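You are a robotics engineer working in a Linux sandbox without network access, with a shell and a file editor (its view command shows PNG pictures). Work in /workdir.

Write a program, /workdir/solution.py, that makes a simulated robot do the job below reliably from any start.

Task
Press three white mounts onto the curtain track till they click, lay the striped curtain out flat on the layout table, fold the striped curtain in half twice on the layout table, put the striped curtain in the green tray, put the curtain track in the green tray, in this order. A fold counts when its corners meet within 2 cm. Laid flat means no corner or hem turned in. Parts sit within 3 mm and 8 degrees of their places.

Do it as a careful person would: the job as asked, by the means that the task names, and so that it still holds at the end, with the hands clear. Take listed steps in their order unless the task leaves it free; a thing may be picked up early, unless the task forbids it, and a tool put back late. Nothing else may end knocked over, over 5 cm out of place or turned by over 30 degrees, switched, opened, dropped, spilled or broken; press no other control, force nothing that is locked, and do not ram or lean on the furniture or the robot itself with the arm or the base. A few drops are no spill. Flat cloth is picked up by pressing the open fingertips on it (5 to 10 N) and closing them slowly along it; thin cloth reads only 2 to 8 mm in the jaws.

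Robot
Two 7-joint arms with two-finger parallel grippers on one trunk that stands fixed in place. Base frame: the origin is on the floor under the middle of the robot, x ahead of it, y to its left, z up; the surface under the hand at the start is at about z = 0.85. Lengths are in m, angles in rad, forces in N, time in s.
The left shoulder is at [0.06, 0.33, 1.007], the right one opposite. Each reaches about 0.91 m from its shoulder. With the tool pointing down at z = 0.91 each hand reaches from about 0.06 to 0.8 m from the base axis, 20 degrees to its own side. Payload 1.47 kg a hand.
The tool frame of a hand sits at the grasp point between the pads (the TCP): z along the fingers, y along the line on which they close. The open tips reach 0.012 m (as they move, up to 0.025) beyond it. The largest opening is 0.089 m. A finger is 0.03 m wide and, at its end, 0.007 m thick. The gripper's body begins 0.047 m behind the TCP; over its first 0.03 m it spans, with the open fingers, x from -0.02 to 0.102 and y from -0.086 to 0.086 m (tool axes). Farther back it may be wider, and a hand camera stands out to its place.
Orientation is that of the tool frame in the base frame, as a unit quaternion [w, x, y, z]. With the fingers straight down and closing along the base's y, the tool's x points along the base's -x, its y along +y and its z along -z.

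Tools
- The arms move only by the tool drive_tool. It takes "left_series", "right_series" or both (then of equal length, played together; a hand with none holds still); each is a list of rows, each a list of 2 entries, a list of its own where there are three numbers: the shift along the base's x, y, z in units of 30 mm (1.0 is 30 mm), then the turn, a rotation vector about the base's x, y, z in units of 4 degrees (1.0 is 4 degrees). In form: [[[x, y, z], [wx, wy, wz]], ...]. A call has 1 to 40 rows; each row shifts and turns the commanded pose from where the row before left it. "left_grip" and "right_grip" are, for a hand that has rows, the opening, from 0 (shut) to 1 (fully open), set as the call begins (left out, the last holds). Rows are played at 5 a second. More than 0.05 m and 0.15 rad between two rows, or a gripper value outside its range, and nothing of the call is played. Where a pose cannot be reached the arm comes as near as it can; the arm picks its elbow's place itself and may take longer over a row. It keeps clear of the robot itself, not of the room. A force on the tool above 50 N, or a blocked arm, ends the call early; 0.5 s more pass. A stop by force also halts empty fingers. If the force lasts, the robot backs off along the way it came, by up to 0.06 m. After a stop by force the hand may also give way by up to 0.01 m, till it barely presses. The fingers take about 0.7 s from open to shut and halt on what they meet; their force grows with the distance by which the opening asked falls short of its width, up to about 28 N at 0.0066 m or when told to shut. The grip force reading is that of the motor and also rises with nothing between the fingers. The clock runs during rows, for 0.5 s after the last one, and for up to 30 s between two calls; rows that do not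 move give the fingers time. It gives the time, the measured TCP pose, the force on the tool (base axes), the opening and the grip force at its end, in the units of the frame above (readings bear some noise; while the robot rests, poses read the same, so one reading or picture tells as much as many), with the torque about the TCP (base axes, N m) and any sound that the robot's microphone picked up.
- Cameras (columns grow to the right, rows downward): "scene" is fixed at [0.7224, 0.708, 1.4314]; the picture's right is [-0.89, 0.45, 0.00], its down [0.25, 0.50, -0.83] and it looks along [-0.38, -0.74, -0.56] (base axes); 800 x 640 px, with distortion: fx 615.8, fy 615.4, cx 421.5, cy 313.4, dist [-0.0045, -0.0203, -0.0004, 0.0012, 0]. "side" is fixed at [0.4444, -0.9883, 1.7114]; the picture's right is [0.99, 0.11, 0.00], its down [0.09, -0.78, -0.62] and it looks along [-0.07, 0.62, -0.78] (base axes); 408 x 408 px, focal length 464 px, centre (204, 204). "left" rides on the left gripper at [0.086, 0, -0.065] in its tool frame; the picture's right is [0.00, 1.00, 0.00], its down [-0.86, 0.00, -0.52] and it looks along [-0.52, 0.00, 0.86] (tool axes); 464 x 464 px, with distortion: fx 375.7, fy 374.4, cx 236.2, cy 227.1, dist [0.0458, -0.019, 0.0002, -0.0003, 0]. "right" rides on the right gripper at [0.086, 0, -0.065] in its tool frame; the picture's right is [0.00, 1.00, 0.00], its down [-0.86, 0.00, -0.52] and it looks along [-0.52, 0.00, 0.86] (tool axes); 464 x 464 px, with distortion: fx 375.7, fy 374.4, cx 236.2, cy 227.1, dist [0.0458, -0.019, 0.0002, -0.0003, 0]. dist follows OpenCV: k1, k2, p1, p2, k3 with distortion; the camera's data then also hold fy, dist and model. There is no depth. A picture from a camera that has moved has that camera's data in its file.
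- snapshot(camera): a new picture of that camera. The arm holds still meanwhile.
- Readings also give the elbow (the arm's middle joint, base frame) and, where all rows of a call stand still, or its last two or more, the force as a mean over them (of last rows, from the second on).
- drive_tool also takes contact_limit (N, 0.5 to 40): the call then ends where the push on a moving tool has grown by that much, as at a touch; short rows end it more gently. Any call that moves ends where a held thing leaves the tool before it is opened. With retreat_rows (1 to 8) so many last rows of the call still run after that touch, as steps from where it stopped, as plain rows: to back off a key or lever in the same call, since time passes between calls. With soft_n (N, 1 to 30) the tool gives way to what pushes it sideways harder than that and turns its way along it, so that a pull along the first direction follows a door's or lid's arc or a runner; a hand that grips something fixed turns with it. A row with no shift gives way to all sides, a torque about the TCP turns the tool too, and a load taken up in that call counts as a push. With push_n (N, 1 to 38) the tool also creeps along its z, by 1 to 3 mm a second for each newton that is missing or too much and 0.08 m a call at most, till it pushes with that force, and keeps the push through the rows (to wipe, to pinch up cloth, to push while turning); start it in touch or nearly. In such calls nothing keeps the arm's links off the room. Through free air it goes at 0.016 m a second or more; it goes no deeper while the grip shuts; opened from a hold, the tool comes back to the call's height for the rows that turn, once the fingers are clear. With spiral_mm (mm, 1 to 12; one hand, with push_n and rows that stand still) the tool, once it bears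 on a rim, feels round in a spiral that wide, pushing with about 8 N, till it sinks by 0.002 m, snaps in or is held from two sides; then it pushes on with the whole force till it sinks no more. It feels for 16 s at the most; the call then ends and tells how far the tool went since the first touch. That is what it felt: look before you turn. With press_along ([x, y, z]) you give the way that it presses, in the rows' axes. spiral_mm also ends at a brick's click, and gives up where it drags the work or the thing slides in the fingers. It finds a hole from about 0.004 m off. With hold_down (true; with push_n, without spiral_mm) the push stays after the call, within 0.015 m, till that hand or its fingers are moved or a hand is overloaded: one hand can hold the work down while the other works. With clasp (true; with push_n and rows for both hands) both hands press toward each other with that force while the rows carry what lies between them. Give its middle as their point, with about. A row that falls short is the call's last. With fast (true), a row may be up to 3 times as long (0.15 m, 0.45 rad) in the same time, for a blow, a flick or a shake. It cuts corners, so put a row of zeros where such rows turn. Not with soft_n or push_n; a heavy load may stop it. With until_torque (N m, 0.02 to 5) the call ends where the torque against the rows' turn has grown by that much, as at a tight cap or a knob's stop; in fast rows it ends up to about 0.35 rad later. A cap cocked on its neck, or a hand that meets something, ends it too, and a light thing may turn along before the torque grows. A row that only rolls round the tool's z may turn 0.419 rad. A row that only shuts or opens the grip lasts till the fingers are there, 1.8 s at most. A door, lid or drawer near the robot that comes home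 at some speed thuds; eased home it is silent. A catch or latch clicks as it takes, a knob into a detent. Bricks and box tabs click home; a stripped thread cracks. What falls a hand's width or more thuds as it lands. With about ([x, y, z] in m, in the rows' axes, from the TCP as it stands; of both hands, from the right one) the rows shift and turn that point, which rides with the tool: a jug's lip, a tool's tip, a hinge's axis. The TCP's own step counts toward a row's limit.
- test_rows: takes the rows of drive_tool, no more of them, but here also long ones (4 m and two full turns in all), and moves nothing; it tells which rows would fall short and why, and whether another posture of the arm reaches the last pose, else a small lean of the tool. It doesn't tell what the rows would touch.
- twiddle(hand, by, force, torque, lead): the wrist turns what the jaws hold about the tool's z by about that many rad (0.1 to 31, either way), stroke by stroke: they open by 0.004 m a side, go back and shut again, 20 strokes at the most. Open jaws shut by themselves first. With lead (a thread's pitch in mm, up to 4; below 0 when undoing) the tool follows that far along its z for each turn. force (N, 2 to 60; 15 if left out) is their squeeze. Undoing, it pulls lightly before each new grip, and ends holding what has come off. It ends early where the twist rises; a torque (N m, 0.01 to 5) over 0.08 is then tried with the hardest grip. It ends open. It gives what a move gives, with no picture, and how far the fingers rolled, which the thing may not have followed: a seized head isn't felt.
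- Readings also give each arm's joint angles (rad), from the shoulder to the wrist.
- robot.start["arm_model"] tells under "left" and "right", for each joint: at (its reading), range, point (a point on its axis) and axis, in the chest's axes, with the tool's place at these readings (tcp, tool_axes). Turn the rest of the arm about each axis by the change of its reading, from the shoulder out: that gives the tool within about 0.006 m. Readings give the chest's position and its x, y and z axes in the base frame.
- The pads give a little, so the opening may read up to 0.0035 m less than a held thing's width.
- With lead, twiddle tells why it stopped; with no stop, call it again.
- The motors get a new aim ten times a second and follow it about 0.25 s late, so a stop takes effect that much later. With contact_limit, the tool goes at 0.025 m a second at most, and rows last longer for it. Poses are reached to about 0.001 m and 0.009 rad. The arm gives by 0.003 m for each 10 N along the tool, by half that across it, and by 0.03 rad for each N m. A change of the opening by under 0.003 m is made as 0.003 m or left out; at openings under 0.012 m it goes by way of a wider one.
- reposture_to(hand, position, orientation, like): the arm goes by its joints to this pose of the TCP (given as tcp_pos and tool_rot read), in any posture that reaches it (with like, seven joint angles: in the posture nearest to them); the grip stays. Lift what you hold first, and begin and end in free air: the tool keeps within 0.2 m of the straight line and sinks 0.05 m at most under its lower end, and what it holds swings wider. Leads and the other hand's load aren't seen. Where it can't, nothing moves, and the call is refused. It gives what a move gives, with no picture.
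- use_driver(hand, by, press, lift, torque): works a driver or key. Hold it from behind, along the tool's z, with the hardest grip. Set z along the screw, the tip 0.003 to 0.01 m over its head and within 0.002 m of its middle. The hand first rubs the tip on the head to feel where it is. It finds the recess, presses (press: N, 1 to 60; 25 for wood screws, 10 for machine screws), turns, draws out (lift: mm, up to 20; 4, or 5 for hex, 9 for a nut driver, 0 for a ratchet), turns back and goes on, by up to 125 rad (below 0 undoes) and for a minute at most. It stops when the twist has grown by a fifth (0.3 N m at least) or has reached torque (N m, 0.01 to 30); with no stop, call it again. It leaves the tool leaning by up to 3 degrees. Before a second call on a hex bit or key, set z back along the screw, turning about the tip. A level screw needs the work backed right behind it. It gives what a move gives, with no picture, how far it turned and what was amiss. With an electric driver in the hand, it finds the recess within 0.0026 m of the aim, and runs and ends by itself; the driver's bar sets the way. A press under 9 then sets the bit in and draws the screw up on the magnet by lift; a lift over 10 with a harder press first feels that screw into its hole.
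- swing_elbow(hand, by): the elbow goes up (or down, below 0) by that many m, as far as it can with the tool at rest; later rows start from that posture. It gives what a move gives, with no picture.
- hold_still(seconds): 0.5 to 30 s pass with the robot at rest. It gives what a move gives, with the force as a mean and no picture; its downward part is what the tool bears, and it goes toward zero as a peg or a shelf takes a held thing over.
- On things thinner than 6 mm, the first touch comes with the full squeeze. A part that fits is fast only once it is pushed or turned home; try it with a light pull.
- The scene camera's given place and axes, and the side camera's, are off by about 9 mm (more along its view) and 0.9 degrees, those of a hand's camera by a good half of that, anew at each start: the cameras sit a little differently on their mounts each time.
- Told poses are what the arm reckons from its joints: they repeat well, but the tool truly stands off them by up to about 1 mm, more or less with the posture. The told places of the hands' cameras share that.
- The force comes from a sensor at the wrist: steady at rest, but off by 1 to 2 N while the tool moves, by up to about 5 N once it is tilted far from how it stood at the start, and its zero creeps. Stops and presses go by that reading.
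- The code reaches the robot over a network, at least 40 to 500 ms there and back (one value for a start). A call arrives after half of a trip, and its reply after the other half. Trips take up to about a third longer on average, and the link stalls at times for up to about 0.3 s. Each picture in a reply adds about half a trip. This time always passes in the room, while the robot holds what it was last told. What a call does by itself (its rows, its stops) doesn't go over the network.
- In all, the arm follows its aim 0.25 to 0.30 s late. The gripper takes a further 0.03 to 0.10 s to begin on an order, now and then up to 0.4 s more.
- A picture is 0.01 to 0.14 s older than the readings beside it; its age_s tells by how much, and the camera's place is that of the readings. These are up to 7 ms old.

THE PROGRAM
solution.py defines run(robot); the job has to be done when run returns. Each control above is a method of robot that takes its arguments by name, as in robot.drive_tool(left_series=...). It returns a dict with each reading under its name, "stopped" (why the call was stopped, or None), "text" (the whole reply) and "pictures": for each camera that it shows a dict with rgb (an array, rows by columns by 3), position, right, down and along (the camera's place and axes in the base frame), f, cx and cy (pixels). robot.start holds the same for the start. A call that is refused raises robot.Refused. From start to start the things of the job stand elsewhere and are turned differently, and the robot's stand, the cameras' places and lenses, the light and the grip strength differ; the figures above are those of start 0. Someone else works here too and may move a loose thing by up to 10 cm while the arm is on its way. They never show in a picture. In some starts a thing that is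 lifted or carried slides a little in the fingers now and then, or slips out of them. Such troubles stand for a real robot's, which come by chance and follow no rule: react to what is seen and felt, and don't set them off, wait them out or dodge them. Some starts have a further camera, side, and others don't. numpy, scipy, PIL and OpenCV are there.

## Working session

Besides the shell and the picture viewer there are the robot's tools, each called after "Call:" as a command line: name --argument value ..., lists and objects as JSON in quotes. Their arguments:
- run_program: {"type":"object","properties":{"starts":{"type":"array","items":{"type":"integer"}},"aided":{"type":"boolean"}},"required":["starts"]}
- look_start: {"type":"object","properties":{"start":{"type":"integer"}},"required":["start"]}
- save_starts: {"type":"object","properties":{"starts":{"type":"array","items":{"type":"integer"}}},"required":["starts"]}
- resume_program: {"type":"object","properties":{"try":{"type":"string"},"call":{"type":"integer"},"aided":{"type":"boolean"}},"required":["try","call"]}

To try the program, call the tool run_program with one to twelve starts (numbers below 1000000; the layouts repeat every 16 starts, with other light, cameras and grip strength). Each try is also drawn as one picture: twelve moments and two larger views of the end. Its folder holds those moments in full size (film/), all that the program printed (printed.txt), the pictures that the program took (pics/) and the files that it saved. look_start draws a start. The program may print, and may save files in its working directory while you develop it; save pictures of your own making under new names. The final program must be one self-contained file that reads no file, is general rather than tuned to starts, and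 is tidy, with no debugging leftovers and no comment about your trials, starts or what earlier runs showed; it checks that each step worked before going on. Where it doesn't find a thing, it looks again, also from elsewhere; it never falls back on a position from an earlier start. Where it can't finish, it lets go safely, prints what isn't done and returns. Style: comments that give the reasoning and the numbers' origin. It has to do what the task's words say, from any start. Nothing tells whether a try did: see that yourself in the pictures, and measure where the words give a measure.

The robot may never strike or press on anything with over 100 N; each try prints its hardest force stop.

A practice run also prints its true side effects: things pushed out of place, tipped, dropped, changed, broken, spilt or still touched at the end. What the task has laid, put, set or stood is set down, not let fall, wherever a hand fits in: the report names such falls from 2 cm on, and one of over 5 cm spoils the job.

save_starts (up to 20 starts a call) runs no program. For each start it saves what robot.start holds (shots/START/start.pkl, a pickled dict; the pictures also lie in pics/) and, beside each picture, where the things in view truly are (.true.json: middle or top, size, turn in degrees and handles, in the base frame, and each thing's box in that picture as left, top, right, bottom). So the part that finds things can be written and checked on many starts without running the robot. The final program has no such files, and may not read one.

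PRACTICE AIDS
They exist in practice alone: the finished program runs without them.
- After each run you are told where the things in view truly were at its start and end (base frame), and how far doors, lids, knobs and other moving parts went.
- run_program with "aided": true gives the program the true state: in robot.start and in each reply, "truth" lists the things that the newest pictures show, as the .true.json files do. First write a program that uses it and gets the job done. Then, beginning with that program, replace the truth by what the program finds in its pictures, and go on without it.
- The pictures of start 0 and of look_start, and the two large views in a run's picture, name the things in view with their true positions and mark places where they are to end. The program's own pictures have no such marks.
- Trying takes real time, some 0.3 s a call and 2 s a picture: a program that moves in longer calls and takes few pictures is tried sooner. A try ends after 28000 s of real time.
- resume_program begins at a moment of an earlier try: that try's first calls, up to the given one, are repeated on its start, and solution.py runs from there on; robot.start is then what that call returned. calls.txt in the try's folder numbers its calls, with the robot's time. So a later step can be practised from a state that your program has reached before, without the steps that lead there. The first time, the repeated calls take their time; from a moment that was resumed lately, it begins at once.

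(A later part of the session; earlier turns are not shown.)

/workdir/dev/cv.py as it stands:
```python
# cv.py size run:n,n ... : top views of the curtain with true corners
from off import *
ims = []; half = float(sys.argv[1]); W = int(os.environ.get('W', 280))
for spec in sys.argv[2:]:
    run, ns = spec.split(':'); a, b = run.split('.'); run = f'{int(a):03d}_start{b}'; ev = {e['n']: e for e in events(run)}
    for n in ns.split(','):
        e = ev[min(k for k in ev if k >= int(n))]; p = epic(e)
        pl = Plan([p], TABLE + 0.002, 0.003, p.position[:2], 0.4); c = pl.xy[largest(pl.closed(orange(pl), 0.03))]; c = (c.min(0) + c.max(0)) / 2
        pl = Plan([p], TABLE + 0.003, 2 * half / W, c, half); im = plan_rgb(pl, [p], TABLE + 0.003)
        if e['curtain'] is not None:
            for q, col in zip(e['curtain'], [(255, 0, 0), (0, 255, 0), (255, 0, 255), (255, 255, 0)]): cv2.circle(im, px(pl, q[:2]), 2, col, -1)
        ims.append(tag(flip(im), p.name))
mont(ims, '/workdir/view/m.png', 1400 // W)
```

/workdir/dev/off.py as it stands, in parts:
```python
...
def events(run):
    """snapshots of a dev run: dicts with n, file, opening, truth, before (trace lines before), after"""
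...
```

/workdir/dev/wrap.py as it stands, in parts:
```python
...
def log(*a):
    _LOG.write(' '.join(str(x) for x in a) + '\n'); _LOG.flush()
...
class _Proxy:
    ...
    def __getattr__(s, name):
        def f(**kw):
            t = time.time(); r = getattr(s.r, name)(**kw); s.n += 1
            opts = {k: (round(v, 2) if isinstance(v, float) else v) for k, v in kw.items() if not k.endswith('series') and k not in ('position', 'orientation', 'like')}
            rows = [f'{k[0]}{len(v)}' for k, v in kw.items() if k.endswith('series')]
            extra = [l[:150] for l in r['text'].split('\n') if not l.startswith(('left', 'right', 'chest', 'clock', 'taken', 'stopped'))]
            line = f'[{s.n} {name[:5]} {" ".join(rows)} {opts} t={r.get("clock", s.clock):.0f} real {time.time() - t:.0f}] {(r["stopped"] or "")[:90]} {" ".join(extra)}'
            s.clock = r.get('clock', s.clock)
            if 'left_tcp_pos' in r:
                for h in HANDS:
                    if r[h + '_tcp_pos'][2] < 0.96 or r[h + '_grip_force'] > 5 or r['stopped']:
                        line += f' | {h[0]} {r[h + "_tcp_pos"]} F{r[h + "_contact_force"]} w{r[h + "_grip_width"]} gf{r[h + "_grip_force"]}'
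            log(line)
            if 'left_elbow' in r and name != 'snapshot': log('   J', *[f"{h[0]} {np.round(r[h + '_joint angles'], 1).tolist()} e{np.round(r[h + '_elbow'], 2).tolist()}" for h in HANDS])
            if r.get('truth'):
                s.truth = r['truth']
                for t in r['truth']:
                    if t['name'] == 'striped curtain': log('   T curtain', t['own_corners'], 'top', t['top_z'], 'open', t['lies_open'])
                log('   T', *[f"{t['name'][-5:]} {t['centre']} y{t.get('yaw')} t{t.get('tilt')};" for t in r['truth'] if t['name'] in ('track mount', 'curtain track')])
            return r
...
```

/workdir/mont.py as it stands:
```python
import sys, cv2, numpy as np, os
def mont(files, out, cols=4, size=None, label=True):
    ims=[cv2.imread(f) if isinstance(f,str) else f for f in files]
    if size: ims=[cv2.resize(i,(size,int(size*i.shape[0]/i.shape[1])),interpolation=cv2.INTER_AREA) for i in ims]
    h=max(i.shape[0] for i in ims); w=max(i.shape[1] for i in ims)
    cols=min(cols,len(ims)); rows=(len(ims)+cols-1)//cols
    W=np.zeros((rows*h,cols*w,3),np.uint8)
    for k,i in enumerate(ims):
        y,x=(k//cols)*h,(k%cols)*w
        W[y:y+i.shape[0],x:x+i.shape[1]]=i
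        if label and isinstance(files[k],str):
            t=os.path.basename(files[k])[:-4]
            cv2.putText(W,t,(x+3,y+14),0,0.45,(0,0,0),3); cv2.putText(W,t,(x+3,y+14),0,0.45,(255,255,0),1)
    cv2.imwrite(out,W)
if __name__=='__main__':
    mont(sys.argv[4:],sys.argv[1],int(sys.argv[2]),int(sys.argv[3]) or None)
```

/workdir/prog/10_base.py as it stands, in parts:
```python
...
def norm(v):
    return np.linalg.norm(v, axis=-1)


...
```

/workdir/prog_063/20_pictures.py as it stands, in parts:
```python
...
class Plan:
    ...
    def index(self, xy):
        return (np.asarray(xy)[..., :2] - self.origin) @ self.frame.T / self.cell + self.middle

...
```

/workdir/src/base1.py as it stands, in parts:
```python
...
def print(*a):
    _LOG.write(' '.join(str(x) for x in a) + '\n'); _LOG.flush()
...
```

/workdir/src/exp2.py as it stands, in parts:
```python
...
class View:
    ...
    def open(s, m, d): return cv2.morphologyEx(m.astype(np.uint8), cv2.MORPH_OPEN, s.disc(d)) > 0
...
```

Call:
run_program --starts '[3,7,13,14,16,17,18,20,22,24,25,26]' --aided true

```text
start 3: the program ran to its end; ended at 609 s after 448 calls; force stops 0; side effects: none; picture: runs/064_start3/film.png
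truly, at the start (base frame, m): curtain track middle [0.748, -0.176, 0.86], turned -77.0 degrees; track mount middle [0.738, 0.171, 0.861], turned -24.0 degrees; track mount middle [0.525, -0.139, 0.861], turned 91.0 degrees; track mount middle [0.64, -0.133, 0.861], turned 108.0 degrees; striped curtain middle [0.504, 0.218, 0.866], its own corners [[0.503, 0.311, 0.851], [0.395, 0.213, 0.851], [0.615, 0.116, 0.851], [0.593, 0.3, 0.851]], 25% lying open; layout table top [0.54, -0.15, 0.85], turned -90.0 degrees; green tray top [0.485, -0.53, 0.854], turned -90.0 degrees
truly, at the end (base frame, m): curtain track middle [0.739, -0.408, 0.86], turned -79.0 degrees; track mount middle [0.717, -0.295, 0.873], turned -46.0 degrees; track mount middle [0.762, -0.521, 0.873], turned -92.0 degrees; track mount middle [0.739, -0.408, 0.873], turned -118.0 degrees; striped curtain middle [0.479, -0.539, 0.858], its own corners [[0.357, -0.465, 0.866], [0.355, -0.49, 0.855], [0.403, -0.457, 0.855], [0.409, -0.449, 0.858]], 29% lying open; layout table top [0.54, -0.15, 0.85], turned -90.0 degrees; green tray top [0.485, -0.53, 0.854], turned -90.0 degrees; van curtain middle [0.48, 0.599, 0.851], its own corners [[0.317, 0.809, 0.851], [0.317, 0.405, 0.851], [0.635, 0.397, 0.851], [0.634, 0.799, 0.851]], 100% lying open
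(0.04, 0.04) 0 0.12 parked at 239; flaw 0.016; F1 [16, 13]; F2 [23, 62, 74, 65, 79, 8]; t580; tray [27, 47, 58, 54, 67, 10]; True t608

start 7: the program ran to its end; ended at 595 s after 427 calls; force stops 0; side effects: none; picture: runs/064_start7/film.png
truly, at the start (base frame, m): curtain track middle [0.58, 0.003, 0.86], turned -150.0 degrees; track mount middle [0.679, 0.287, 0.861], turned -23.0 degrees; track mount middle [0.641, 0.124, 0.861], turned 121.0 degrees; track mount middle [0.691, 0.358, 0.861], turned 53.0 degrees; striped curtain middle [0.47, 0.305, 0.865], its own corners [[0.448, 0.416, 0.851], [0.362, 0.309, 0.858], [0.579, 0.245, 0.851], [0.556, 0.399, 0.851]], 29% lying open; layout table top [0.54, -0.1, 0.85], turned -90.0 degrees; green tray top [0.485, -0.48, 0.854], turned -90.0 degrees; van curtain middle [0.48, 0.649, 0.851], its own corners [[0.317, 0.859, 0.851], [0.317, 0.455, 0.851], [0.635, 0.447, 0.851], [0.634, 0.849, 0.851]], 100% lying open
truly, at the end (base frame, m): curtain track middle [0.74, -0.409, 0.86], turned -90.0 degrees; track mount middle [0.74, -0.409, 0.873], turned 157.0 degrees; track mount middle [0.741, -0.524, 0.873], turned 75.0 degrees; track mount middle [0.74, -0.294, 0.873], turned 54.0 degrees; striped curtain middle [0.482, -0.485, 0.857], its own corners [[0.376, -0.406, 0.862], [0.376, -0.425, 0.862], [0.386, -0.41, 0.855], [0.403, -0.394, 0.861]], 28% lying open; layout table top [0.54, -0.1, 0.85], turned -90.0 degrees; green tray top [0.485, -0.48, 0.854], turned -90.0 degrees; van curtain middle [0.48, 0.649, 0.851], its own corners [[0.317, 0.859, 0.851], [0.317, 0.455, 0.851], [0.635, 0.447, 0.851], [0.634, 0.849, 0.851]], 100% lying open; kit tray middle [0.485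, -0.48, 0.867], turned -90.0 degrees
(0.046, 0.04) 0.4 0.12 parked at 201; flaw 0.009; F1 [21, 5]; F2 [14, 13, 17, 30, 40, 24]; t565; tray [18, 12, 19, 29, 41, 24]; True t594

start 13: the program ran to its end; ended at 622 s after 401 calls; force stops 0; side effects: kit curtain is still touched; picture: runs/064_start13/film.png
truly, at the start (base frame, m): curtain track middle [0.63, -0.111, 0.86], turned 27.0 degrees; track mount middle [0.654, 0.393, 0.861], turned -122.0 degrees; track mount middle [0.686, 0.185, 0.861], turned 41.0 degrees; track mount middle [0.76, 0.304, 0.861], turned -19.0 degrees; striped curtain middle [0.378, 0.294, 0.868], its own corners [[0.379, 0.395, 0.851], [0.265, 0.29, 0.851], [0.478, 0.177, 0.851], [0.447, 0.368, 0.851]], 25% lying open; layout table top [0.49, -0.1, 0.85], turned -90.0 degrees; green tray top [0.435, -0.48, 0.854], turned -90.0 degrees; van curtain middle [0.43, 0.649, 0.851], its own corners [[0.267, 0.859, 0.851], [0.267, 0.455, 0.851], [0.585, 0.447, 0.851], [0.584, 0.849, 0.851]], 100% lying open
truly, at the end (base frame, m): curtain track middle [0.701, -0.409, 0.86], turned 90.0 degrees; track mount middle [0.701, -0.524, 0.873], turned -124.0 degrees; track mount middle [0.701, -0.409, 0.873], turned 56.0 degrees; track mount middle [0.7, -0.294, 0.873], turned -18.0 degrees; striped curtain middle [0.438, -0.419, 0.864], its own corners [[0.338, -0.343, 0.891], [0.328, -0.356, 0.856], [0.363, -0.344, 0.864], [0.375, -0.344, 0.888]], 24% lying open; layout table top [0.49, -0.1, 0.85], turned -90.0 degrees; green tray top [0.435, -0.48, 0.854], turned -90.0 degrees; kit tray middle [0.435, -0.48, 0.867], turned -90.0 degrees; lining carpet piece middle [0.502, -0.782, 0.851], its own corners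 [[0.38, -0.657, 0.854], [0.375, -0.895, 0.851], [0.616, -0.902, 0.852], [0.621, -0.663, 0.851]], 100% lying open; van curtain middle [0.43, 0.649, 0.851], its own corners [[0.267, 0.859, 0.851], [0.267, 0.455, 0.851], [0.585, 0.447, 0.851], [0.584, 0.849, 0.851]], 100% lying open
(0.035, 0.04) 0 0 parked at 199; flaw 0.012; F1 [12, 7]; F2 [36, 37, 45, 39, 61, 21]; t597; late

start 14: the program ran to its end; ended at 641 s after 408 calls; force stops 0; side effects: none; picture: runs/064_start14/film.png
truly, at the start (base frame, m): curtain track middle [0.514, 0.087, 0.86], turned 142.0 degrees; track mount middle [0.774, 0.117, 0.861], turned -28.0 degrees; track mount middle [0.689, 0.384, 0.861], turned 57.0 degrees; track mount middle [0.637, -0.196, 0.861], turned -41.0 degrees; striped curtain middle [0.47, 0.355, 0.865], its own corners [[0.448, 0.466, 0.851], [0.362, 0.359, 0.858], [0.579, 0.295, 0.851], [0.556, 0.449, 0.851]], 29% lying open; layout table top [0.54, -0.05, 0.85], turned -90.0 degrees; green tray top [0.485, -0.43, 0.854], turned -90.0 degrees
truly, at the end (base frame, m): curtain track middle [0.741, -0.411, 0.86], turned 90.0 degrees; track mount middle [0.741, -0.296, 0.873], turned -12.0 degrees; track mount middle [0.741, -0.411, 0.873], turned 58.0 degrees; track mount middle [0.741, -0.526, 0.873], turned -56.0 degrees; striped curtain middle [0.48, -0.44, 0.857], its own corners [[0.376, -0.357, 0.856], [0.359, -0.413, 0.857], [0.391, -0.364, 0.855], [0.383, -0.351, 0.855]], 27% lying open; layout table top [0.54, -0.05, 0.85], turned -90.0 degrees; green tray top [0.485, -0.43, 0.854], turned -90.0 degrees; van curtain middle [0.48, 0.699, 0.851], its own corners [[0.317, 0.909, 0.851], [0.317, 0.505, 0.851], [0.635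, 0.497, 0.851], [0.634, 0.899, 0.851]], 100% lying open; kit tray middle [0.485, -0.43, 0.867], turned -90.0 degrees
(0.04, 0.04) 0.4 0 parked at 242; flaw 0.009; F1 [15, 9]; F2 [35, 23, 47, 9, 42, 17]; t606; tray [58, 16, 58, 9, 66, 15]; True t640

start 16: the program ran to its end; ended at 311 s after 206 calls; force stops 0; side effects: none; picture: runs/064_start16/film.png
truly, at the start (base frame, m): curtain track middle [0.461, -0.178, 0.86], turned -17.0 degrees; track mount middle [0.642, 0.292, 0.861], turned -148.0 degrees; track mount middle [0.693, -0.101, 0.861], turned -2.0 degrees; track mount middle [0.687, 0.17, 0.861], turned -55.0 degrees; striped curtain middle [0.343, 0.159, 0.866], its own corners [[0.33, 0.263, 0.851], [0.237, 0.146, 0.857], [0.45, 0.076, 0.851], [0.456, 0.247, 0.851]], 25% lying open; layout table top [0.44, -0.2, 0.85], turned -90.0 degrees; green tray top [0.385, -0.58, 0.854], turned -90.0 degrees; van curtain middle [0.38, 0.549, 0.851], its own corners [[0.217, 0.759, 0.851], [0.217, 0.355, 0.851], [0.535, 0.347, 0.851], [0.534, 0.749, 0.851]], 100% lying open; kit tray middle [0.385, -0.58, 0.867], turned -90.0 degrees; van curtain middle [0.76, 0.549, 0.851], its own corners [[0.597, 0.759, 0.851], [0.598, 0.355, 0.852], [0.915, 0.346, 0.851], [0.914, 0.75, 0.851]], 100% lying open
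truly, at the end (base frame, m): curtain track middle [0.631, -0.409, 0.86], turned 102.0 degrees; track mount middle [0.654, -0.522, 0.873], turned -136.0 degrees; track mount middle [0.607, -0.297, 0.873], turned 175.0 degrees; track mount middle [0.631, -0.409, 0.873], turned -27.0 degrees; striped curtain middle [0.454, -0.047, 0.854], its own corners [[0.599, 0.15, 0.874], [0.212, 0.03, 0.852], [0.381, -0.242, 0.851], [0.604, -0.067, 0.859]], 83% lying open; layout table top [0.44, -0.2, 0.85], turned -90.0 degrees; green tray top [0.385, -0.58, 0.854], turned -90.0 degrees; kit tray middle [0.385, -0.58, 0.867], turned -90.0 degrees
(0.046, 0.04) 0 0.12 parked at 169; flaw 0.040; flaw 0.045; flaw 0.052; Not done not flat

start 17: the program ran to its end; ended at 614 s after 397 calls; force stops 0; side effects: none; picture: runs/064_start17/film.png
truly, at the start (base frame, m): curtain track middle [0.598, 0.0, 0.86], turned -118.0 degrees; track mount middle [0.696, 0.197, 0.861], turned -83.0 degrees; track mount middle [0.638, 0.317, 0.861], turned 95.0 degrees; track mount middle [0.628, 0.263, 0.861], turned -121.0 degrees; striped curtain middle [0.42, 0.329, 0.865], its own corners [[0.405, 0.436, 0.851], [0.309, 0.327, 0.851], [0.538, 0.25, 0.851], [0.475, 0.412, 0.854]], 27% lying open; layout table top [0.49, -0.05, 0.85], turned -90.0 degrees; green tray top [0.435, -0.43, 0.854], turned -90.0 degrees; kit tray middle [0.435, -0.43, 0.867], turned -90.0 degrees
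truly, at the end (base frame, m): curtain track middle [0.7, -0.409, 0.86], turned -90.0 degrees; track mount middle [0.7, -0.294, 0.873], turned -68.0 degrees; track mount middle [0.701, -0.524, 0.873], turned 95.0 degrees; track mount middle [0.7, -0.409, 0.873], turned -125.0 degrees; striped curtain middle [0.447, -0.449, 0.858], its own corners [[0.372, -0.336, 0.857], [0.36, -0.358, 0.856], [0.35, -0.377, 0.855], [0.365, -0.361, 0.855]], 27% lying open; layout table top [0.49, -0.05, 0.85], turned -90.0 degrees; green tray top [0.435, -0.43, 0.854], turned -90.0 degrees; van curtain middle [0.43, 0.699, 0.851], its own corners [[0.267, 0.909, 0.851], [0.267, 0.505, 0.851], [0.585, 0.497, 0.851], [0.584, 0.899, 0.851]], 100% lying open; kit tray middle [0.435, -0.43, 0.867], turned -90.0 degrees
(0.035, 0.04) 0.4 0.12 parked at 197; flaw 0.009; F1 [10, 11]; F2 [29, 49, 20, 27, 5, 23]; t580; tray [25, 46, 21, 26, 5, 21]; True t613

start 18: the program ran to its end; ended at 563 s after 386 calls; force stops 0; side effects: none; picture: runs/064_start18/film.png
truly, at the start (base frame, m): curtain track middle [0.623, -0.159, 0.86], turned 87.0 degrees; track mount middle [0.613, 0.039, 0.861], turned 8.0 degrees; track mount middle [0.697, -0.12, 0.861], turned -12.0 degrees; track mount middle [0.51, 0.138, 0.861], turned -68.0 degrees; striped curtain middle [0.315, 0.329, 0.869], its own corners [[0.294, 0.44, 0.851], [0.204, 0.316, 0.852], [0.415, 0.228, 0.851], [0.408, 0.413, 0.851]], 24% lying open; layout table top [0.44, -0.05, 0.85], turned -90.0 degrees; green tray top [0.385, -0.43, 0.854], turned -90.0 degrees; kit tray middle [0.385, -0.43, 0.867], turned -90.0 degrees
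truly, at the end (base frame, m): curtain track middle [0.65, -0.411, 0.86], turned 90.0 degrees; track mount middle [0.65, -0.411, 0.873], turned 38.0 degrees; track mount middle [0.651, -0.296, 0.873], turned -27.0 degrees; track mount middle [0.65, -0.526, 0.873], turned -38.0 degrees; striped curtain middle [0.388, -0.438, 0.857], its own corners [[0.281, -0.356, 0.857], [0.282, -0.376, 0.856], [0.296, -0.365, 0.855], [0.306, -0.346, 0.857]], 27% lying open; layout table top [0.44, -0.05, 0.85], turned -90.0 degrees; green tray top [0.385, -0.43, 0.854], turned -90.0 degrees; van curtain middle [0.38, 0.699, 0.851], its own corners [[0.217, 0.909, 0.851], [0.217, 0.505, 0.851], [0.535, 0.497, 0.851], [0.534, 0.899, 0.851]], 100% lying open; kit tray middle [0.385, -0.43, 0.867], turned -90.0 degrees
(0.04, 0.04) 0 0 parked at 186; flaw 0.008; F1 [11, 6]; F2 [16, 19, 21, 29, 39, 20]; t530; tray [20, 17, 17, 26, 38, 21]; True t562

start 20: the program ran to its end; ended at 557 s after 395 calls; force stops 0; side effects: none; picture: runs/064_start20/film.png
truly, at the start (base frame, m): curtain track middle [0.606, -0.048, 0.86], turned 77.0 degrees; track mount middle [0.706, 0.279, 0.861], turned 180.0 degrees; track mount middle [0.688, 0.232, 0.861], turned -23.0 degrees; track mount middle [0.594, 0.386, 0.861], turned -6.0 degrees; striped curtain middle [0.42, 0.305, 0.865], its own corners [[0.398, 0.416, 0.851], [0.312, 0.309, 0.858], [0.529, 0.245, 0.851], [0.506, 0.399, 0.851]], 29% lying open; layout table top [0.49, -0.1, 0.85], turned -90.0 degrees; green tray top [0.435, -0.48, 0.854], turned -90.0 degrees
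truly, at the end (base frame, m): curtain track middle [0.7, -0.41, 0.86], turned 90.0 degrees; track mount middle [0.7, -0.295, 0.873], turned 179.0 degrees; track mount middle [0.7, -0.41, 0.873], turned -53.0 degrees; track mount middle [0.7, -0.525, 0.873], turned -3.0 degrees; striped curtain middle [0.434, -0.486, 0.857], its own corners [[0.338, -0.401, 0.857], [0.305, -0.484, 0.858], [0.34, -0.398, 0.855], [0.345, -0.395, 0.855]], 29% lying open; layout table top [0.49, -0.1, 0.85], turned -90.0 degrees; green tray top [0.435, -0.48, 0.854], turned -90.0 degrees; van curtain middle [0.43, 0.649, 0.851], its own corners [[0.267, 0.859, 0.851], [0.267, 0.455, 0.851], [0.585, 0.447, 0.851], [0.584, 0.849, 0.851]], 100% lying open; kit tray middle [0.435, -0.48, 0.867], turned -90.0 degrees
(0.046, 0.04) 0.4 0 parked at 188; flaw 0.010; F1 [10, 5]; F2 [71, 2, 70, 7, 77, 8]; t524; tray [89, 4, 92, 9, 97, 5]; True t557

start 22: the program ran to its end; ended at 575 s after 413 calls; force stops 0; side effects: none; picture: runs/064_start22/film.png
truly, at the start (base frame, m): curtain track middle [0.559, 0.172, 0.86], turned -176.0 degrees; track mount middle [0.532, 0.379, 0.861], turned -33.0 degrees; track mount middle [0.684, -0.001, 0.861], turned -33.0 degrees; track mount middle [0.606, -0.179, 0.861], turned 148.0 degrees; striped curtain middle [0.37, 0.355, 0.865], its own corners [[0.348, 0.466, 0.851], [0.262, 0.359, 0.858], [0.479, 0.295, 0.851], [0.456, 0.449, 0.851]], 29% lying open; layout table top [0.44, -0.05, 0.85], turned -90.0 degrees; green tray top [0.385, -0.43, 0.854], turned -90.0 degrees
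truly, at the end (base frame, m): curtain track middle [0.65, -0.411, 0.86], turned -90.0 degrees; track mount middle [0.65, -0.526, 0.873], turned -33.0 degrees; track mount middle [0.65, -0.296, 0.873], turned 122.0 degrees; track mount middle [0.65, -0.411, 0.873], turned -48.0 degrees; striped curtain middle [0.381, -0.435, 0.857], its own corners [[0.257, -0.377, 0.856], [0.262, -0.401, 0.857], [0.295, -0.346, 0.855], [0.303, -0.332, 0.859]], 30% lying open; layout table top [0.44, -0.05, 0.85], turned -90.0 degrees; green tray top [0.385, -0.43, 0.854], turned -90.0 degrees; van curtain middle [0.38, 0.699, 0.851], its own corners [[0.217, 0.909, 0.851], [0.217, 0.505, 0.851], [0.535, 0.497, 0.851], [0.534, 0.899, 0.851]], 100% lying open; kit tray middle [0.385, -0.43, 0.867], turned -90.0 degrees
(0.035, 0.04) 0 0.12 parked at 197; flaw 0.008; F1 [15, 8]; F2 [20, 54, 66, 69, 82, 16]; t547; tray [24, 49, 64, 64, 80, 16]; True t574

start 24: the program ran to its end; ended at 576 s after 374 calls; force stops 0; side effects: none; picture: runs/064_start24/film.png
truly, at the start (base frame, m): curtain track middle [0.549, 0.208, 0.86], turned -5.0 degrees; track mount middle [0.752, 0.315, 0.861], turned 127.0 degrees; track mount middle [0.633, 0.29, 0.861], turned -108.0 degrees; track mount middle [0.592, 0.111, 0.861], turned -16.0 degrees; striped curtain middle [0.42, 0.405, 0.865], its own corners [[0.398, 0.516, 0.851], [0.312, 0.409, 0.858], [0.529, 0.345, 0.851], [0.506, 0.499, 0.851]], 29% lying open; layout table top [0.49, 0.0, 0.85], turned -90.0 degrees; green tray top [0.435, -0.38, 0.854], turned -90.0 degrees
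truly, at the end (base frame, m): curtain track middle [0.7, -0.41, 0.86], turned -90.0 degrees; track mount middle [0.7, -0.295, 0.873], turned 125.0 degrees; track mount middle [0.7, -0.41, 0.873], turned -109.0 degrees; track mount middle [0.701, -0.525, 0.873], turned -2.0 degrees; striped curtain middle [0.436, -0.396, 0.857], its own corners [[0.34, -0.309, 0.856], [0.322, -0.348, 0.861], [0.348, -0.308, 0.855], [0.353, -0.304, 0.856]], 27% lying open; layout table top [0.49, 0.0, 0.85], turned -90.0 degrees; green tray top [0.435, -0.38, 0.854], turned -90.0 degrees; van curtain middle [0.43, 0.749, 0.851], its own corners [[0.267, 0.959, 0.851], [0.267, 0.555, 0.851], [0.585, 0.547, 0.851], [0.584, 0.949, 0.851]], 100% lying open
(0.04, 0.04) 0.4 0.12 parked at 204; flaw 0.010; F1 [15, 11]; F2 [36, 11, 40, 16, 49, 8]; t545; tray [43, 8, 48, 13, 54, 6]; True t575

start 25: the program ran to its end; ended at 562 s after 358 calls; force stops 0; side effects: none; picture: runs/064_start25/film.png
truly, at the start (base frame, m): curtain track middle [0.569, 0.241, 0.86], turned 2.0 degrees; track mount middle [0.608, 0.463, 0.861], turned 69.0 degrees; track mount middle [0.654, 0.336, 0.861], turned -9.0 degrees; track mount middle [0.622, -0.045, 0.861], turned -124.0 degrees; striped curtain middle [0.33, 0.374, 0.871], its own corners [[0.318, 0.487, 0.851], [0.221, 0.371, 0.851], [0.447, 0.327, 0.851], [0.392, 0.444, 0.851]], 23% lying open; layout table top [0.44, 0.0, 0.85], turned -90.0 degrees; green tray top [0.385, -0.38, 0.854], turned -90.0 degrees
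truly, at the end (base frame, m): curtain track middle [0.641, -0.411, 0.86], turned -90.0 degrees; track mount middle [0.641, -0.526, 0.873], turned 54.0 degrees; track mount middle [0.641, -0.296, 0.873], turned -9.0 degrees; track mount middle [0.641, -0.411, 0.873], turned -154.0 degrees; striped curtain middle [0.382, -0.388, 0.857], its own corners [[0.271, -0.308, 0.855], [0.256, -0.357, 0.855], [0.29, -0.31, 0.855], [0.307, -0.293, 0.857]], 28% lying open; layout table top [0.44, 0.0, 0.85], turned -90.0 degrees; green tray top [0.385, -0.38, 0.854], turned -90.0 degrees; van curtain middle [0.38, 0.749, 0.851], its own corners [[0.217, 0.959, 0.851], [0.217, 0.555, 0.851], [0.535, 0.547, 0.851], [0.534, 0.949, 0.851]], 100% lying open
(0.046, 0.04) 0 0 parked at 202; flaw 0.010; F1 [24, 19]; F2 [37, 24, 50, 43, 74, 24]; t526; tray [51, 19, 58, 39, 81, 24]; True t562

start 26: the program ran to its end; ended at 699 s after 402 calls; force stops 0; side effects: kit curtain is still touched; picture: runs/064_start26/film.png
truly, at the start (base frame, m): curtain track middle [0.658, -0.145, 0.86], turned -166.0 degrees; track mount middle [0.698, 0.057, 0.861], turned -150.0 degrees; track mount middle [0.616, 0.248, 0.861], turned 143.0 degrees; track mount middle [0.574, -0.012, 0.861], turned -86.0 degrees; striped curtain middle [0.457, 0.256, 0.868], its own corners [[0.441, 0.374, 0.851], [0.349, 0.249, 0.851], [0.572, 0.192, 0.851], [0.522, 0.348, 0.851]], 26% lying open; layout table top [0.54, -0.1, 0.85], turned -90.0 degrees; green tray top [0.485, -0.48, 0.854], turned -90.0 degrees
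truly, at the end (base frame, m): curtain track middle [0.741, -0.411, 0.86], turned -90.0 degrees; track mount middle [0.741, -0.296, 0.873], turned -123.0 degrees; track mount middle [0.74, -0.526, 0.873], turned 158.0 degrees; track mount middle [0.741, -0.411, 0.873], turned 69.0 degrees; striped curtain middle [0.418, -0.003, 0.853], its own corners [[0.325, 0.148, 0.857], [0.32, 0.133, 0.851], [0.327, -0.151, 0.853], [0.329, -0.157, 0.851]], 44% lying open; layout table top [0.54, -0.1, 0.85], turned -90.0 degrees; green tray top [0.485, -0.48, 0.854], turned -90.0 degrees; fabric swatch middle [0.95, -0.038, 0.852], its own corners [[0.85, 0.011, 0.851], [0.851, 0.011, 0.854], [1.05, 0.006, 0.853], [1.049, 0.008, 0.851]], 52% lying open
(0.035, 0.04) 0.4 0 parked at 278; flaw 0.008; F1 [14, 5]; late
```

```bash
cd /workdir; python3 - <<'E'
import glob,re,ast,collections
R=collections.defaultdict(list); B=[]
for f in sorted(glob.glob('runs/064_start*/log.txt')):
    k=0; n=int(f.split('start')[1].split('/')[0]); seq=[]
    for l in open(f):
        if l.startswith('TRIAL'):
            m=re.match(r'TRIAL (\(.*?\)) (\[\[.*?\]\]) (.*)',l); t=ast.literal_eval(m.group(1)); w=ast.literal_eval(m.group(2)); k+=1
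            R[t].append((k,w[0])); seq.append(w[0][1])
            if len(w)>1: B.append((n%2,w))
    print(n, seq)
cl=lambda w: '.' if w<1 else '1' if w<2.6 else '2' if w<5 else 'B'
for t,v in R.items():
    v.sort(); print(t, 'L', ''.join(cl(w[0]) for k,w in v), 'R', ''.join(cl(w[1]) for k,w in v))
for kind in (1,0):
    print(kind, [(w[0][i],w[1][i]) for k,w in B if k==kind for i in (0,1) if w[0][i]>6])
E
grep "TRIAL\|UNDONE" runs/064_start18/log.txt | cut -c1-140
```

```text
13 [10.4, 10.0, 3.2, 8.8, 10.0, 9.5, 9.5, 3.6, 10.0, 9.2, 8.8, 8.3]
14 [2.9, 2.9, 9.7, 9.9, 3.3, 3.3, 3.5, 2.9, 3.3, 3.3, 3.3, 3.3]
16 []
17 [3.3, 3.3, 9.6, 8.9, 3.3, 2.0, 3.3, 2.0, 9.9, 3.3, 3.3, 2.6, 2.6, 3.3]
18 [1.9, 3.3, 10.0, 3.3, 9.6, 9.2, 9.6, 10.0, 10.7, 9.6, 3.3, 3.3]
20 [9.9, 9.9, 2.7, 3.4, 2.7, 2.3, 1.9, 3.0, 8.0, 2.7, 2.7, 2.3, 2.7]
22 [3.6, 3.2, 2.1, 3.2, 2.9, 8.4, 10.1, 3.6, 3.2, 9.7, 10.1, 9.7, 9.1]
24 [3.3, 1.9, 3.3, 1.9, 2.2, 3.3, 3.3, 3.3, 3.3, 3.3, 3.3, 3.3]
25 [2.1, 3.9, 2.3, 3.2, 2.8, 2.3, 2.8, 2.8, 2.1, 3.2, 2.8, 2.8]
26 [10.5, 4.6, 9.1, 10.1, 9.5, 3.2, 9.5, 9.5, 10.1, 10.5, 3.2, 9.5]
3 [2.1, 2.4, 10.5, 9.9, 3.6, 9.6, 10.5, 10.5, 10.5, 3.6, 2.1, 2.4, 3.3]
7 [3.6, 9.6, 3.2, 2.8, 2.8, 9.2, 9.6, 10.0, 3.6, 2.0, 3.2, 2.4, 9.6, 3.2]
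(0.05, 12, 0, 0, 4) L B2221B1222 R BBBB22B2B2
(0.04, 7, 1, 0, 4) L 221B2221121 R 2B2BB122BB2
(0.04, 7, 0, 0.3, 4) L 2222111B21 R 2222222222
(0.06, 7, 0, 0, 4) L 1221212B22 R 2BB2BB22B2
(0.04, 4.5, 0, 0, 4) L 1212221221 R 12BBBBB12B
(0.046, 7, 0, 0, 4) L 222222222212 R B2B2BBBB2222
(0.04, 7, 0, 0, 1) L 222212B221 R 2BBB2BBBB2
(0.05, 7, 0, 0.3, 4) L 22B12B2222 R 2222222222
(0.034, 12, 0, 0, 4) L .112121B21 R 1112B12B11
(0.052, 7, 1, 0, 4) L B222222211 R B2222B22B2
(0.04, 7, 0, 0, 4) L 22212211211111122222B R 121121B12B1211B222B2B
(0.04, 12, 0, 0, 4) L 112212122211112 R 21B21B1BB222BB2
1 [(6.8, 2.7), (10.4, 10.0), (10.0, 10.0), (8.8, 9.2), (10.0, 10.0), (9.5, 9.5), (9.5, 9.5), (8.0, 1.5), (10.0, 10.4), (9.2, 8.8), (8.8, 8.3), (8.0, 2.7), (8.3, 3.2), (9.6, 9.6), (8.9, 9.2), (9.9, 8.3), (10.5, 10.5), (8.4, 7.5), (9.9, 10.5), (9.6, 9.6), (10.5, 10.5), (10.5, 10.8), (10.5, 10.5), (9.6, 8.8), (9.2, 9.6), (9.6, 9.6), (6.4, 2.4), (10.0, 10.0), (9.6, 9.2)]
0 [(9.7, 9.7), (9.9, 9.9), (8.4, 2.9), (10.0, 10.0), (9.6, 9.6), (9.2, 9.2), (9.6, 9.6), (10.0, 10.0), (10.7, 10.0), (9.6, 9.6), (9.9, 9.9), (9.9, 9.9), (6.5, 2.7), (8.0, 8.0), (8.4, 8.4), (10.1, 10.1), (9.7, 9.7), (9.7, 9.7), (10.1, 10.1), (9.7, 9.7), (9.1, 2.9), (10.0, 9.6), (6.7, 2.2), (10.5, 10.5), (9.1, 3.2), (10.1, 10.1), (9.5, 9.5), (9.5, 9.5), (9.5, 9.1), (10.1, 10.1), (10.5, 10.5), (9.5, 9.5)]
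TRIAL (0.04, 4.5, 0, 0, 4) [[2.2, 1.9]] [[229, 156], [229, 145], [228, -154], [229, -151]]
UNDONE [[231, 167], [231, 156], [227, -164], [228, -162]]
TRIAL (0.046, 7, 0, 0, 4) [[3.3, 3.3]] [[231, 148], [229, 134], [229, -153], [230, -153]]
UNDONE [[233, 164], [232, 151], [225, -166], [226, -166]]
TRIAL (0.04, 7, 0, 0, 1) [[3.7, 10.0], [3.7, 10.0]] [[236, 151], [234, 137], [221, -146], [222, -146]]
UNDONE [[236, 164], [233, 150], [222, -163], [223, -163]]
TRIAL (0.05, 7, 0, 0.3, 4) [[1.9, 3.3]] [[231, 142], [229, 126], [224, -151], [225, -152]]
UNDONE [[229, 154], [227, 138], [222, -162], [223, -164]]
TRIAL (0.034, 12, 0, 0, 4) [[2.2, 9.6], [2.2, 9.6]] [[227, 149], [225, 134], [219, -145], [221, -148]]
UNDONE [[227, 157], [225, 142], [221, -160], [223, -162]]
TRIAL (0.052, 7, 1, 0, 4) [[4.1, 9.2], [3.7, 9.2]] [[222, 109], [221, 94], [221, -159], [223, -163]]
UNDONE [[220, 153], [219, 139], [222, -158], [224, -162]]
TRIAL (0.04, 7, 0, 0, 4) [[2.2, 9.6], [2.2, 9.6]] [[219, 144], [217, 126], [219, -142], [222, -147]]
UNDONE [[220, 154], [218, 136], [218, -152], [221, -156]]
TRIAL (0.04, 12, 0, 0, 4) [[3.0, 10.0], [3.0, 10.0]] [[212, 139], [211, 122], [215, -135], [216, -138]]
UNDONE [[216, 152], [214, 136], [214, -152], [215, -155]]
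TRIAL (0.05, 12, 0, 0, 4) [[3.0, 10.7], [3.0, 10.0]] [[214, 136], [212, 119], [216, -133], [218, -138]]
UNDONE [[217, 153], [216, 137], [216, -153], [218, -158]]
TRIAL (0.04, 7, 1, 0, 4) [[3.0, 9.6], [3.0, 9.6]] [[204, 115], [204, 99], [218, -156], [223, -164]]
UNDONE [[205, 148], [206, 133], [219, -156], [224, -165]]
TRIAL (0.04, 7, 0, 0.3, 4) [[2.2, 3.3]] [[203, 131], [201, 113], [219, -138], [226, -151]]
UNDONE [[210, 145], [207, 128], [220, -138], [227, -152]]
TRIAL (0.04, 7, 0, 0, 4) [[2.2, 3.3]] [[198, 129], [196, 109], [222, -132], [228, -145]]
```

```bash
cd /workdir/dev; cat > f3.py <<'E'
# signed fold errors: f3.py 064
import sys, re, ast, glob, numpy as np
np.set_printoptions(legacy='1.25')
for f in sorted(glob.glob(f'/workdir/runs/{sys.argv[1]}_start*/log.txt'), key=lambda f: int(f.split('start')[1].split('/')[0])):
    head = open(f.replace('log.txt', 'printed.txt')).read().split('parked')[0]
    on = False; rows = []; k = 0
    for l in open(f):
        if l.startswith('> fold '): on = True; rows = []; k += 1
        elif l.startswith('> look') and on:
            on = False
            flat = rows[0]; shut = [r for r in rows if len(r[0]) == 2 and max(h[1] for h in r[0].values()) < 12]
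            hang = [r for r in shut if r[0]['l'][0][2] > 120]
            if not hang: continue
            hang = hang[0]; end = rows[-1][1]; s = [r for r in shut if r[0]['l'][0][2] < 15][0]
            d = lambda c, i, j, a: int(c[i][a] - c[j][a])
            if k == 1: print(f.split('/')[-2][1:].replace('_start', '.'), head, 'w', [h[1] for h in hang[0].values()], 'shut far-near', [int(s[1][i][0] + s[1][j][0] - 2 * s[0][h][0][0]) for h, i, j in (('l', 0, 1), ('r', 3, 2))],
                  'hang dz', d(hang[1], 1, 0, 2), d(hang[1], 2, 3, 2), 'dy', d(hang[1], 1, 0, 1), d(hang[1], 2, 3, 1), '| end top-bottom dx', d(end, 1, 0, 0), d(end, 2, 3, 0), 'dy', d(end, 1, 0, 1), d(end, 2, 3, 1), 'z', end[:, 2].astype(int).tolist())
        if not on: continue
        if l.startswith('['): cur = {h: (np.array(ast.literal_eval(p)) * 1000 - (0, 0, 875), round(float(w) * 1000, 1)) for h, p, w in re.findall(r'\| ([lr]) (\[[^\]]*\]) F\[[^\]]*\] w([\d.]+)', l)}
        if l.startswith('   T curtain'): rows.append((cur, np.array(ast.literal_eval(l[l.index('[['):l.index(']]') + 2])) * 1000 - (0, 0, 850)))
E
python3 f3.py 064; python3 f3.py 063 | cut -c1-7,40-
```

```text
64.3 (0.04, 0.04) 0 0.12  w [2.1, 2.1] shut far-near [-20, 4] hang dz -9 -6 dy 0 -19 | end top-bottom dx -3 -2 dy -16 -13 z [8, 4, 1, 1]
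64.7 (0.046, 0.04) 0.4 0.12  w [2.0, 2.4] shut far-near [0, -2] hang dz 8 -3 dy -9 -4 | end top-bottom dx 21 -3 dy 0 3 z [11, 9, 4, 1]
64.13 (0.035, 0.04) 0 0  w [2.0, 2.0] shut far-near [0, -9] hang dz -4 -7 dy -12 -19 | end top-bottom dx 0 -4 dy -12 -6 z [1, 2, 1, 1]
64.14 (0.04, 0.04) 0.4 0  w [2.0, 2.4] shut far-near [3, -3] hang dz -4 -5 dy -12 -11 | end top-bottom dx -4 -1 dy -14 -9 z [2, 6, 5, 1]
64.17 (0.035, 0.04) 0.4 0.12  w [2.0, 2.0] shut far-near [1, -7] hang dz -3 -3 dy -10 -16 | end top-bottom dx -3 0 dy -10 -10 z [4, 2, 7, 1]
64.18 (0.04, 0.04) 0 0  w [1.9, 1.9] shut far-near [-1, 0] hang dz -1 1 dy -5 -10 | end top-bottom dx 0 1 dy -11 -6 z [1, 2, 2, 1]
64.20 (0.046, 0.04) 0.4 0  w [2.3, 1.9] shut far-near [-1, -3] hang dz -6 0 dy -8 -7 | end top-bottom dx -3 -1 dy -9 -4 z [2, 7, 5, 1]
64.22 (0.035, 0.04) 0 0.12  w [2.1, 2.1] shut far-near [1, 2] hang dz -3 -1 dy -13 -12 | end top-bottom dx 1 0 dy -15 -8 z [2, 5, 4, 1]
64.24 (0.04, 0.04) 0.4 0.12  w [1.9, 1.9] shut far-near [1, -7] hang dz -6 -6 dy -10 -18 | end top-bottom dx -3 -2 dy -13 -11 z [1, 9, 4, 1]
64.26 (0.035, 0.04) 0.4 0  w [2.1, 2.1] shut far-near [-2, -3] hang dz -8 -1 dy -14 -9 | end top-bottom dx -4 0 dy -12 -5 z [8, 2, 2, 1]
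63.7 ((8)  w [10.4, 2.4] shut far-near [11, -5] hang dz 11 -4 dy -3 -3 | end top-bottom dx 11 -2 dy -2 -1 z [1, 6, 5, 1]
63.13 (.028)  w [2.0, 2.0] shut far-near [21, -12] hang dz 18 -9 dy 11 -3 | end top-bottom dx 24 -5 dy 8 6 z [1, 1, 1, 1]
63.14 (  w [2.0, 2.0] shut far-near [16, 0] hang dz 23 -3 dy 5 6 | end top-bottom dx 25 -2 dy 3 10 z [1, 5, 6, 1]
63.16 (0.018)  w [10.4, 2.4] shut far-near [4, 3] hang dz 7 2 dy -2 2 | end top-bottom dx -14 -2 dy 4 3 z [1, 14, 1, 1]
63.17 (8)  w [2.3, 9.9] shut far-near [-10, -4] hang dz -5 -13 dy -8 3 | end top-bottom dx -5 -13 dy -6 -1 z [9, 6, 7, 1]
63.18 (3, 0.028)  w [1.9, 1.9] shut far-near [6, -7] hang dz 19 -2 dy 4 3 | end top-bottom dx 24 -2 dy 5 8 z [9, 3, 2, 1]
63.20 (.028)  w [1.9, 9.5] shut far-near [4, -9] hang dz 1 -16 dy -4 5 | end top-bottom dx 3 -19 dy 3 6 z [2, 6, 5, 1]
63.22 (6, 0.018)  w [2.1, 2.5] shut far-near [22, -1] hang dz 21 -3 dy 5 4 | end top-bottom dx 28 -3 dy 2 7 z [1, 6, 2, 1]
63.24 (0.018)  w [1.9, 1.9] shut far-near [9, -8] hang dz 21 -9 dy 5 2 | end top-bottom dx 21 -5 dy 5 7 z [8, 6, 4, 1]
63.25 (13, 0.028)  w [9.2, 9.9] shut far-near [5, -14] hang dz 15 -19 dy 12 -23 | end top-bottom dx 15 -49 dy 14 -32 z [1, 1, 1, 1]
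```

```bash
cd /workdir/dev; cat > f4.py <<'E'
import sys, re, ast, glob, numpy as np
rows = []
for f in sorted(glob.glob('/workdir/runs/064_start*/log.txt')):
    last = None; hands = None; before = None; k = 0
    for l in open(f):
        if l.startswith('['): hands = {h: np.array(ast.literal_eval(p))[:2] * 1000 for h, p in re.findall(r'\| ([lr]) (\[[^\]]*\]) F', l)}
        if l.startswith('   T curtain'): last = np.array(ast.literal_eval(l[l.index('[['):l.index(']]') + 2]))[:, :2] * 1000
        if l.startswith(('FOLD 1', 'UNDONE')): before = last
        if l.startswith('TRIAL'):
            m = re.match(r'TRIAL (\(.*?\)) (\[\[.*?\]\]) (.*)', l); t = ast.literal_eval(m.group(1)); w = ast.literal_eval(m.group(2))[-1][1]; k += 1
            if len(hands) < 2 or t[2]: continue
            J = hands['r']; d = lambda c, i, j: np.linalg.norm(c[i] - J) - np.linalg.norm(c[j] - J)
            rows.append((t[3] > 0, 'B' if w > 6 else '2' if w > 2.6 else '1', int(d(before, 1, 2)), int(d(last, 1, 2)), int(d(before, 0, 3)), int(d(last, 0, 3)), k, f.split('start')[1][:2]))
for yaw in (0, 1):
    for cl in '2B1':
        print('yaw', yaw, cl, ' '.join(f'{r[2]}>{r[3]}({r[4]}>{r[5]})' for r in sorted(rows, key=lambda r: r[2]) if r[0] == yaw and r[1] == cl and (r[6] < 8 or yaw)))
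E
python3 f4.py
```

```text
yaw 0 2 -35>-42(-15>-25) -28>-29(-7>-6) -19>-17(-6>-2) -19>-29(-4>-10) -17>-26(-4>-5) -14>-17(8>3) -14>-10(-3>0) -13>-15(-2>-4) -8>4(10>14) -8>-14(7>0) -4>-14(8>0) -1>10(-16>-14) 2>-17(16>-3) 11>11(21>23) 15>9(12>4)
yaw 0 B -27>-24(-5>-3) -27>-21(-6>-3) -26>-33(-11>-18) -24>-11(-10>0) -23>-17(-7>-2) -22>-20(-7>-6) -22>-38(-8>-23) -20>-18(-4>-1) -18>-15(-3>0) -18>-15(-8>-2) -17>-18(0>-4) -16>-12(-3>0) -16>-15(-4>-5) -14>-9(-1>4) -13>-13(1>2) -12>-14(0>-1) -12>-10(0>0) -11>-10(3>2) -8>-11(9>7) 6>4(-1>-2) 7>10(19>22) 10>12(-14>-7) 13>11(24>24) 13>4(-7>-17)
yaw 0 1 -41>-34(-16>-14) -34>-30(-12>-15) -25>-27(-9>-14) -24>-23(-6>-7) -15>-26(4>-2) -12>-14(3>2) -12>-4(23>23) -12>-18(4>-2) -11>-9(17>13) -8>-6(8>7) 0>-5(19>11) 17>9(30>24)
yaw 1 2 -44>-42(-15>-13) -38>-33(-12>-6) -29>-42(-16>-28) -24>-27(-2>-4) -20>-26(-4>-7) -16>-19(-6>-6) -15>-21(0>-4) -15>-15(-9>-10) -15>-21(2>0) -14>-19(2>-2) -14>-18(3>0) -12>-14(11>6) -10>-19(1>-5) -9>-21(4>-6) -9>-11(0>-1) -5>0(-11>-12) -4>-11(10>1) -4>-24(9>-9) 9>0(-11>-14) 11>7(25>22)
yaw 1 B 
yaw 1 1 
```

```bash
cd /workdir/dev; python3 ls.py 064_start16 2>/dev/null | tail -24 | cut -c1-260; W=400 python3 cv.py 0.3 $(python3 - <<'E'
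from off import *
print('64.16:' + ','.join(str(e['n']) for e in events('064_start16') if any(a.startswith('< cloth') for a in e['after'])))
E
)
```

```text
    T track [.631 -.409 .86]; [.655 -.522 .873]; [.608 -.297 .873]; [.631 -.409 .873];
125 < scene [ .6291 -.4098] 1.7783 loose [] bare [] edge .192
125 > lay_flat
127 < cloth flaw .234 rag .026 box [[.26 .092] [.44 .025] [.431 .236] [.262 .265]] corners [([.237 .148] 0 0 ([.341 .043] 0 0 ([.43 .026] 1 0 ([.415 .251] 1 0 ([.319 .271] 0 0 ([.252 .204] 0 0]
127 > drag
127 > pinch
    T curtain [[.264 .156 .851] [.273 .049 .851] [.393 -.246 .855] [.554 .015 .851]] top .882 open .53
143 < cloth flaw .141 rag .021 box [[.259 -.035] [.353 -.283] [.565 .021] [.261 .172]] corners [([.354 -.265] 1 0 ([.553 .013] 1 1 ([.265 .154] 0 1 ([.242 .054] 0 0]
143 > lay
143 > pinch
156 > spread
    T curtain [[.606 .15 .86] [.211 .152 .851] [.197 -.176 .851] [.554 -.131 .851]] top .868 open .95
164 < cloth flaw .040 rag .027 box [[.193 -.177] [.593 -.17] [.616 .146] [.21 .154]] corners [([.197 -.177] 1 1 ([.554 -.176] 1 0 ([.605 -.123] 0 0 ([.609 .152] 0 1 ([.213 .152] 0 1]
164 > lay
164 > pinch
177 > spread
    T curtain [[.605 .158 .865] [.203 .082 .852] [.261 -.243 .851] [.586 -.093 .857]] top .873 open .94
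185 < cloth flaw .045 rag .030 box [[.259 -.254] [.637 -.144] [.609 .162] [.202 .082]] corners [([.26 -.244] 1 1 ([.564 -.183] 1 0 ([.637 -.109] 0 0 ([.608 .158] 0 1 ([.205 .081] 0 1]
185 > lay
185 > pinch
198 > spread
    T curtain [[.599 .15 .874] [.212 .03 .852] [.381 -.242 .851] [.604 -.067 .859]] top .884 open .83
206 < cloth flaw .052 rag .027 box [[.329 -.241] [.665 -.127] [.588 .169] [.203 .031]] corners [([.38 -.24] 1 0 ([.661 -.07] 0 0 ([.606 .153] 0 1 ([.213 .031] 0 1]
206 END cpu 16.4295
```

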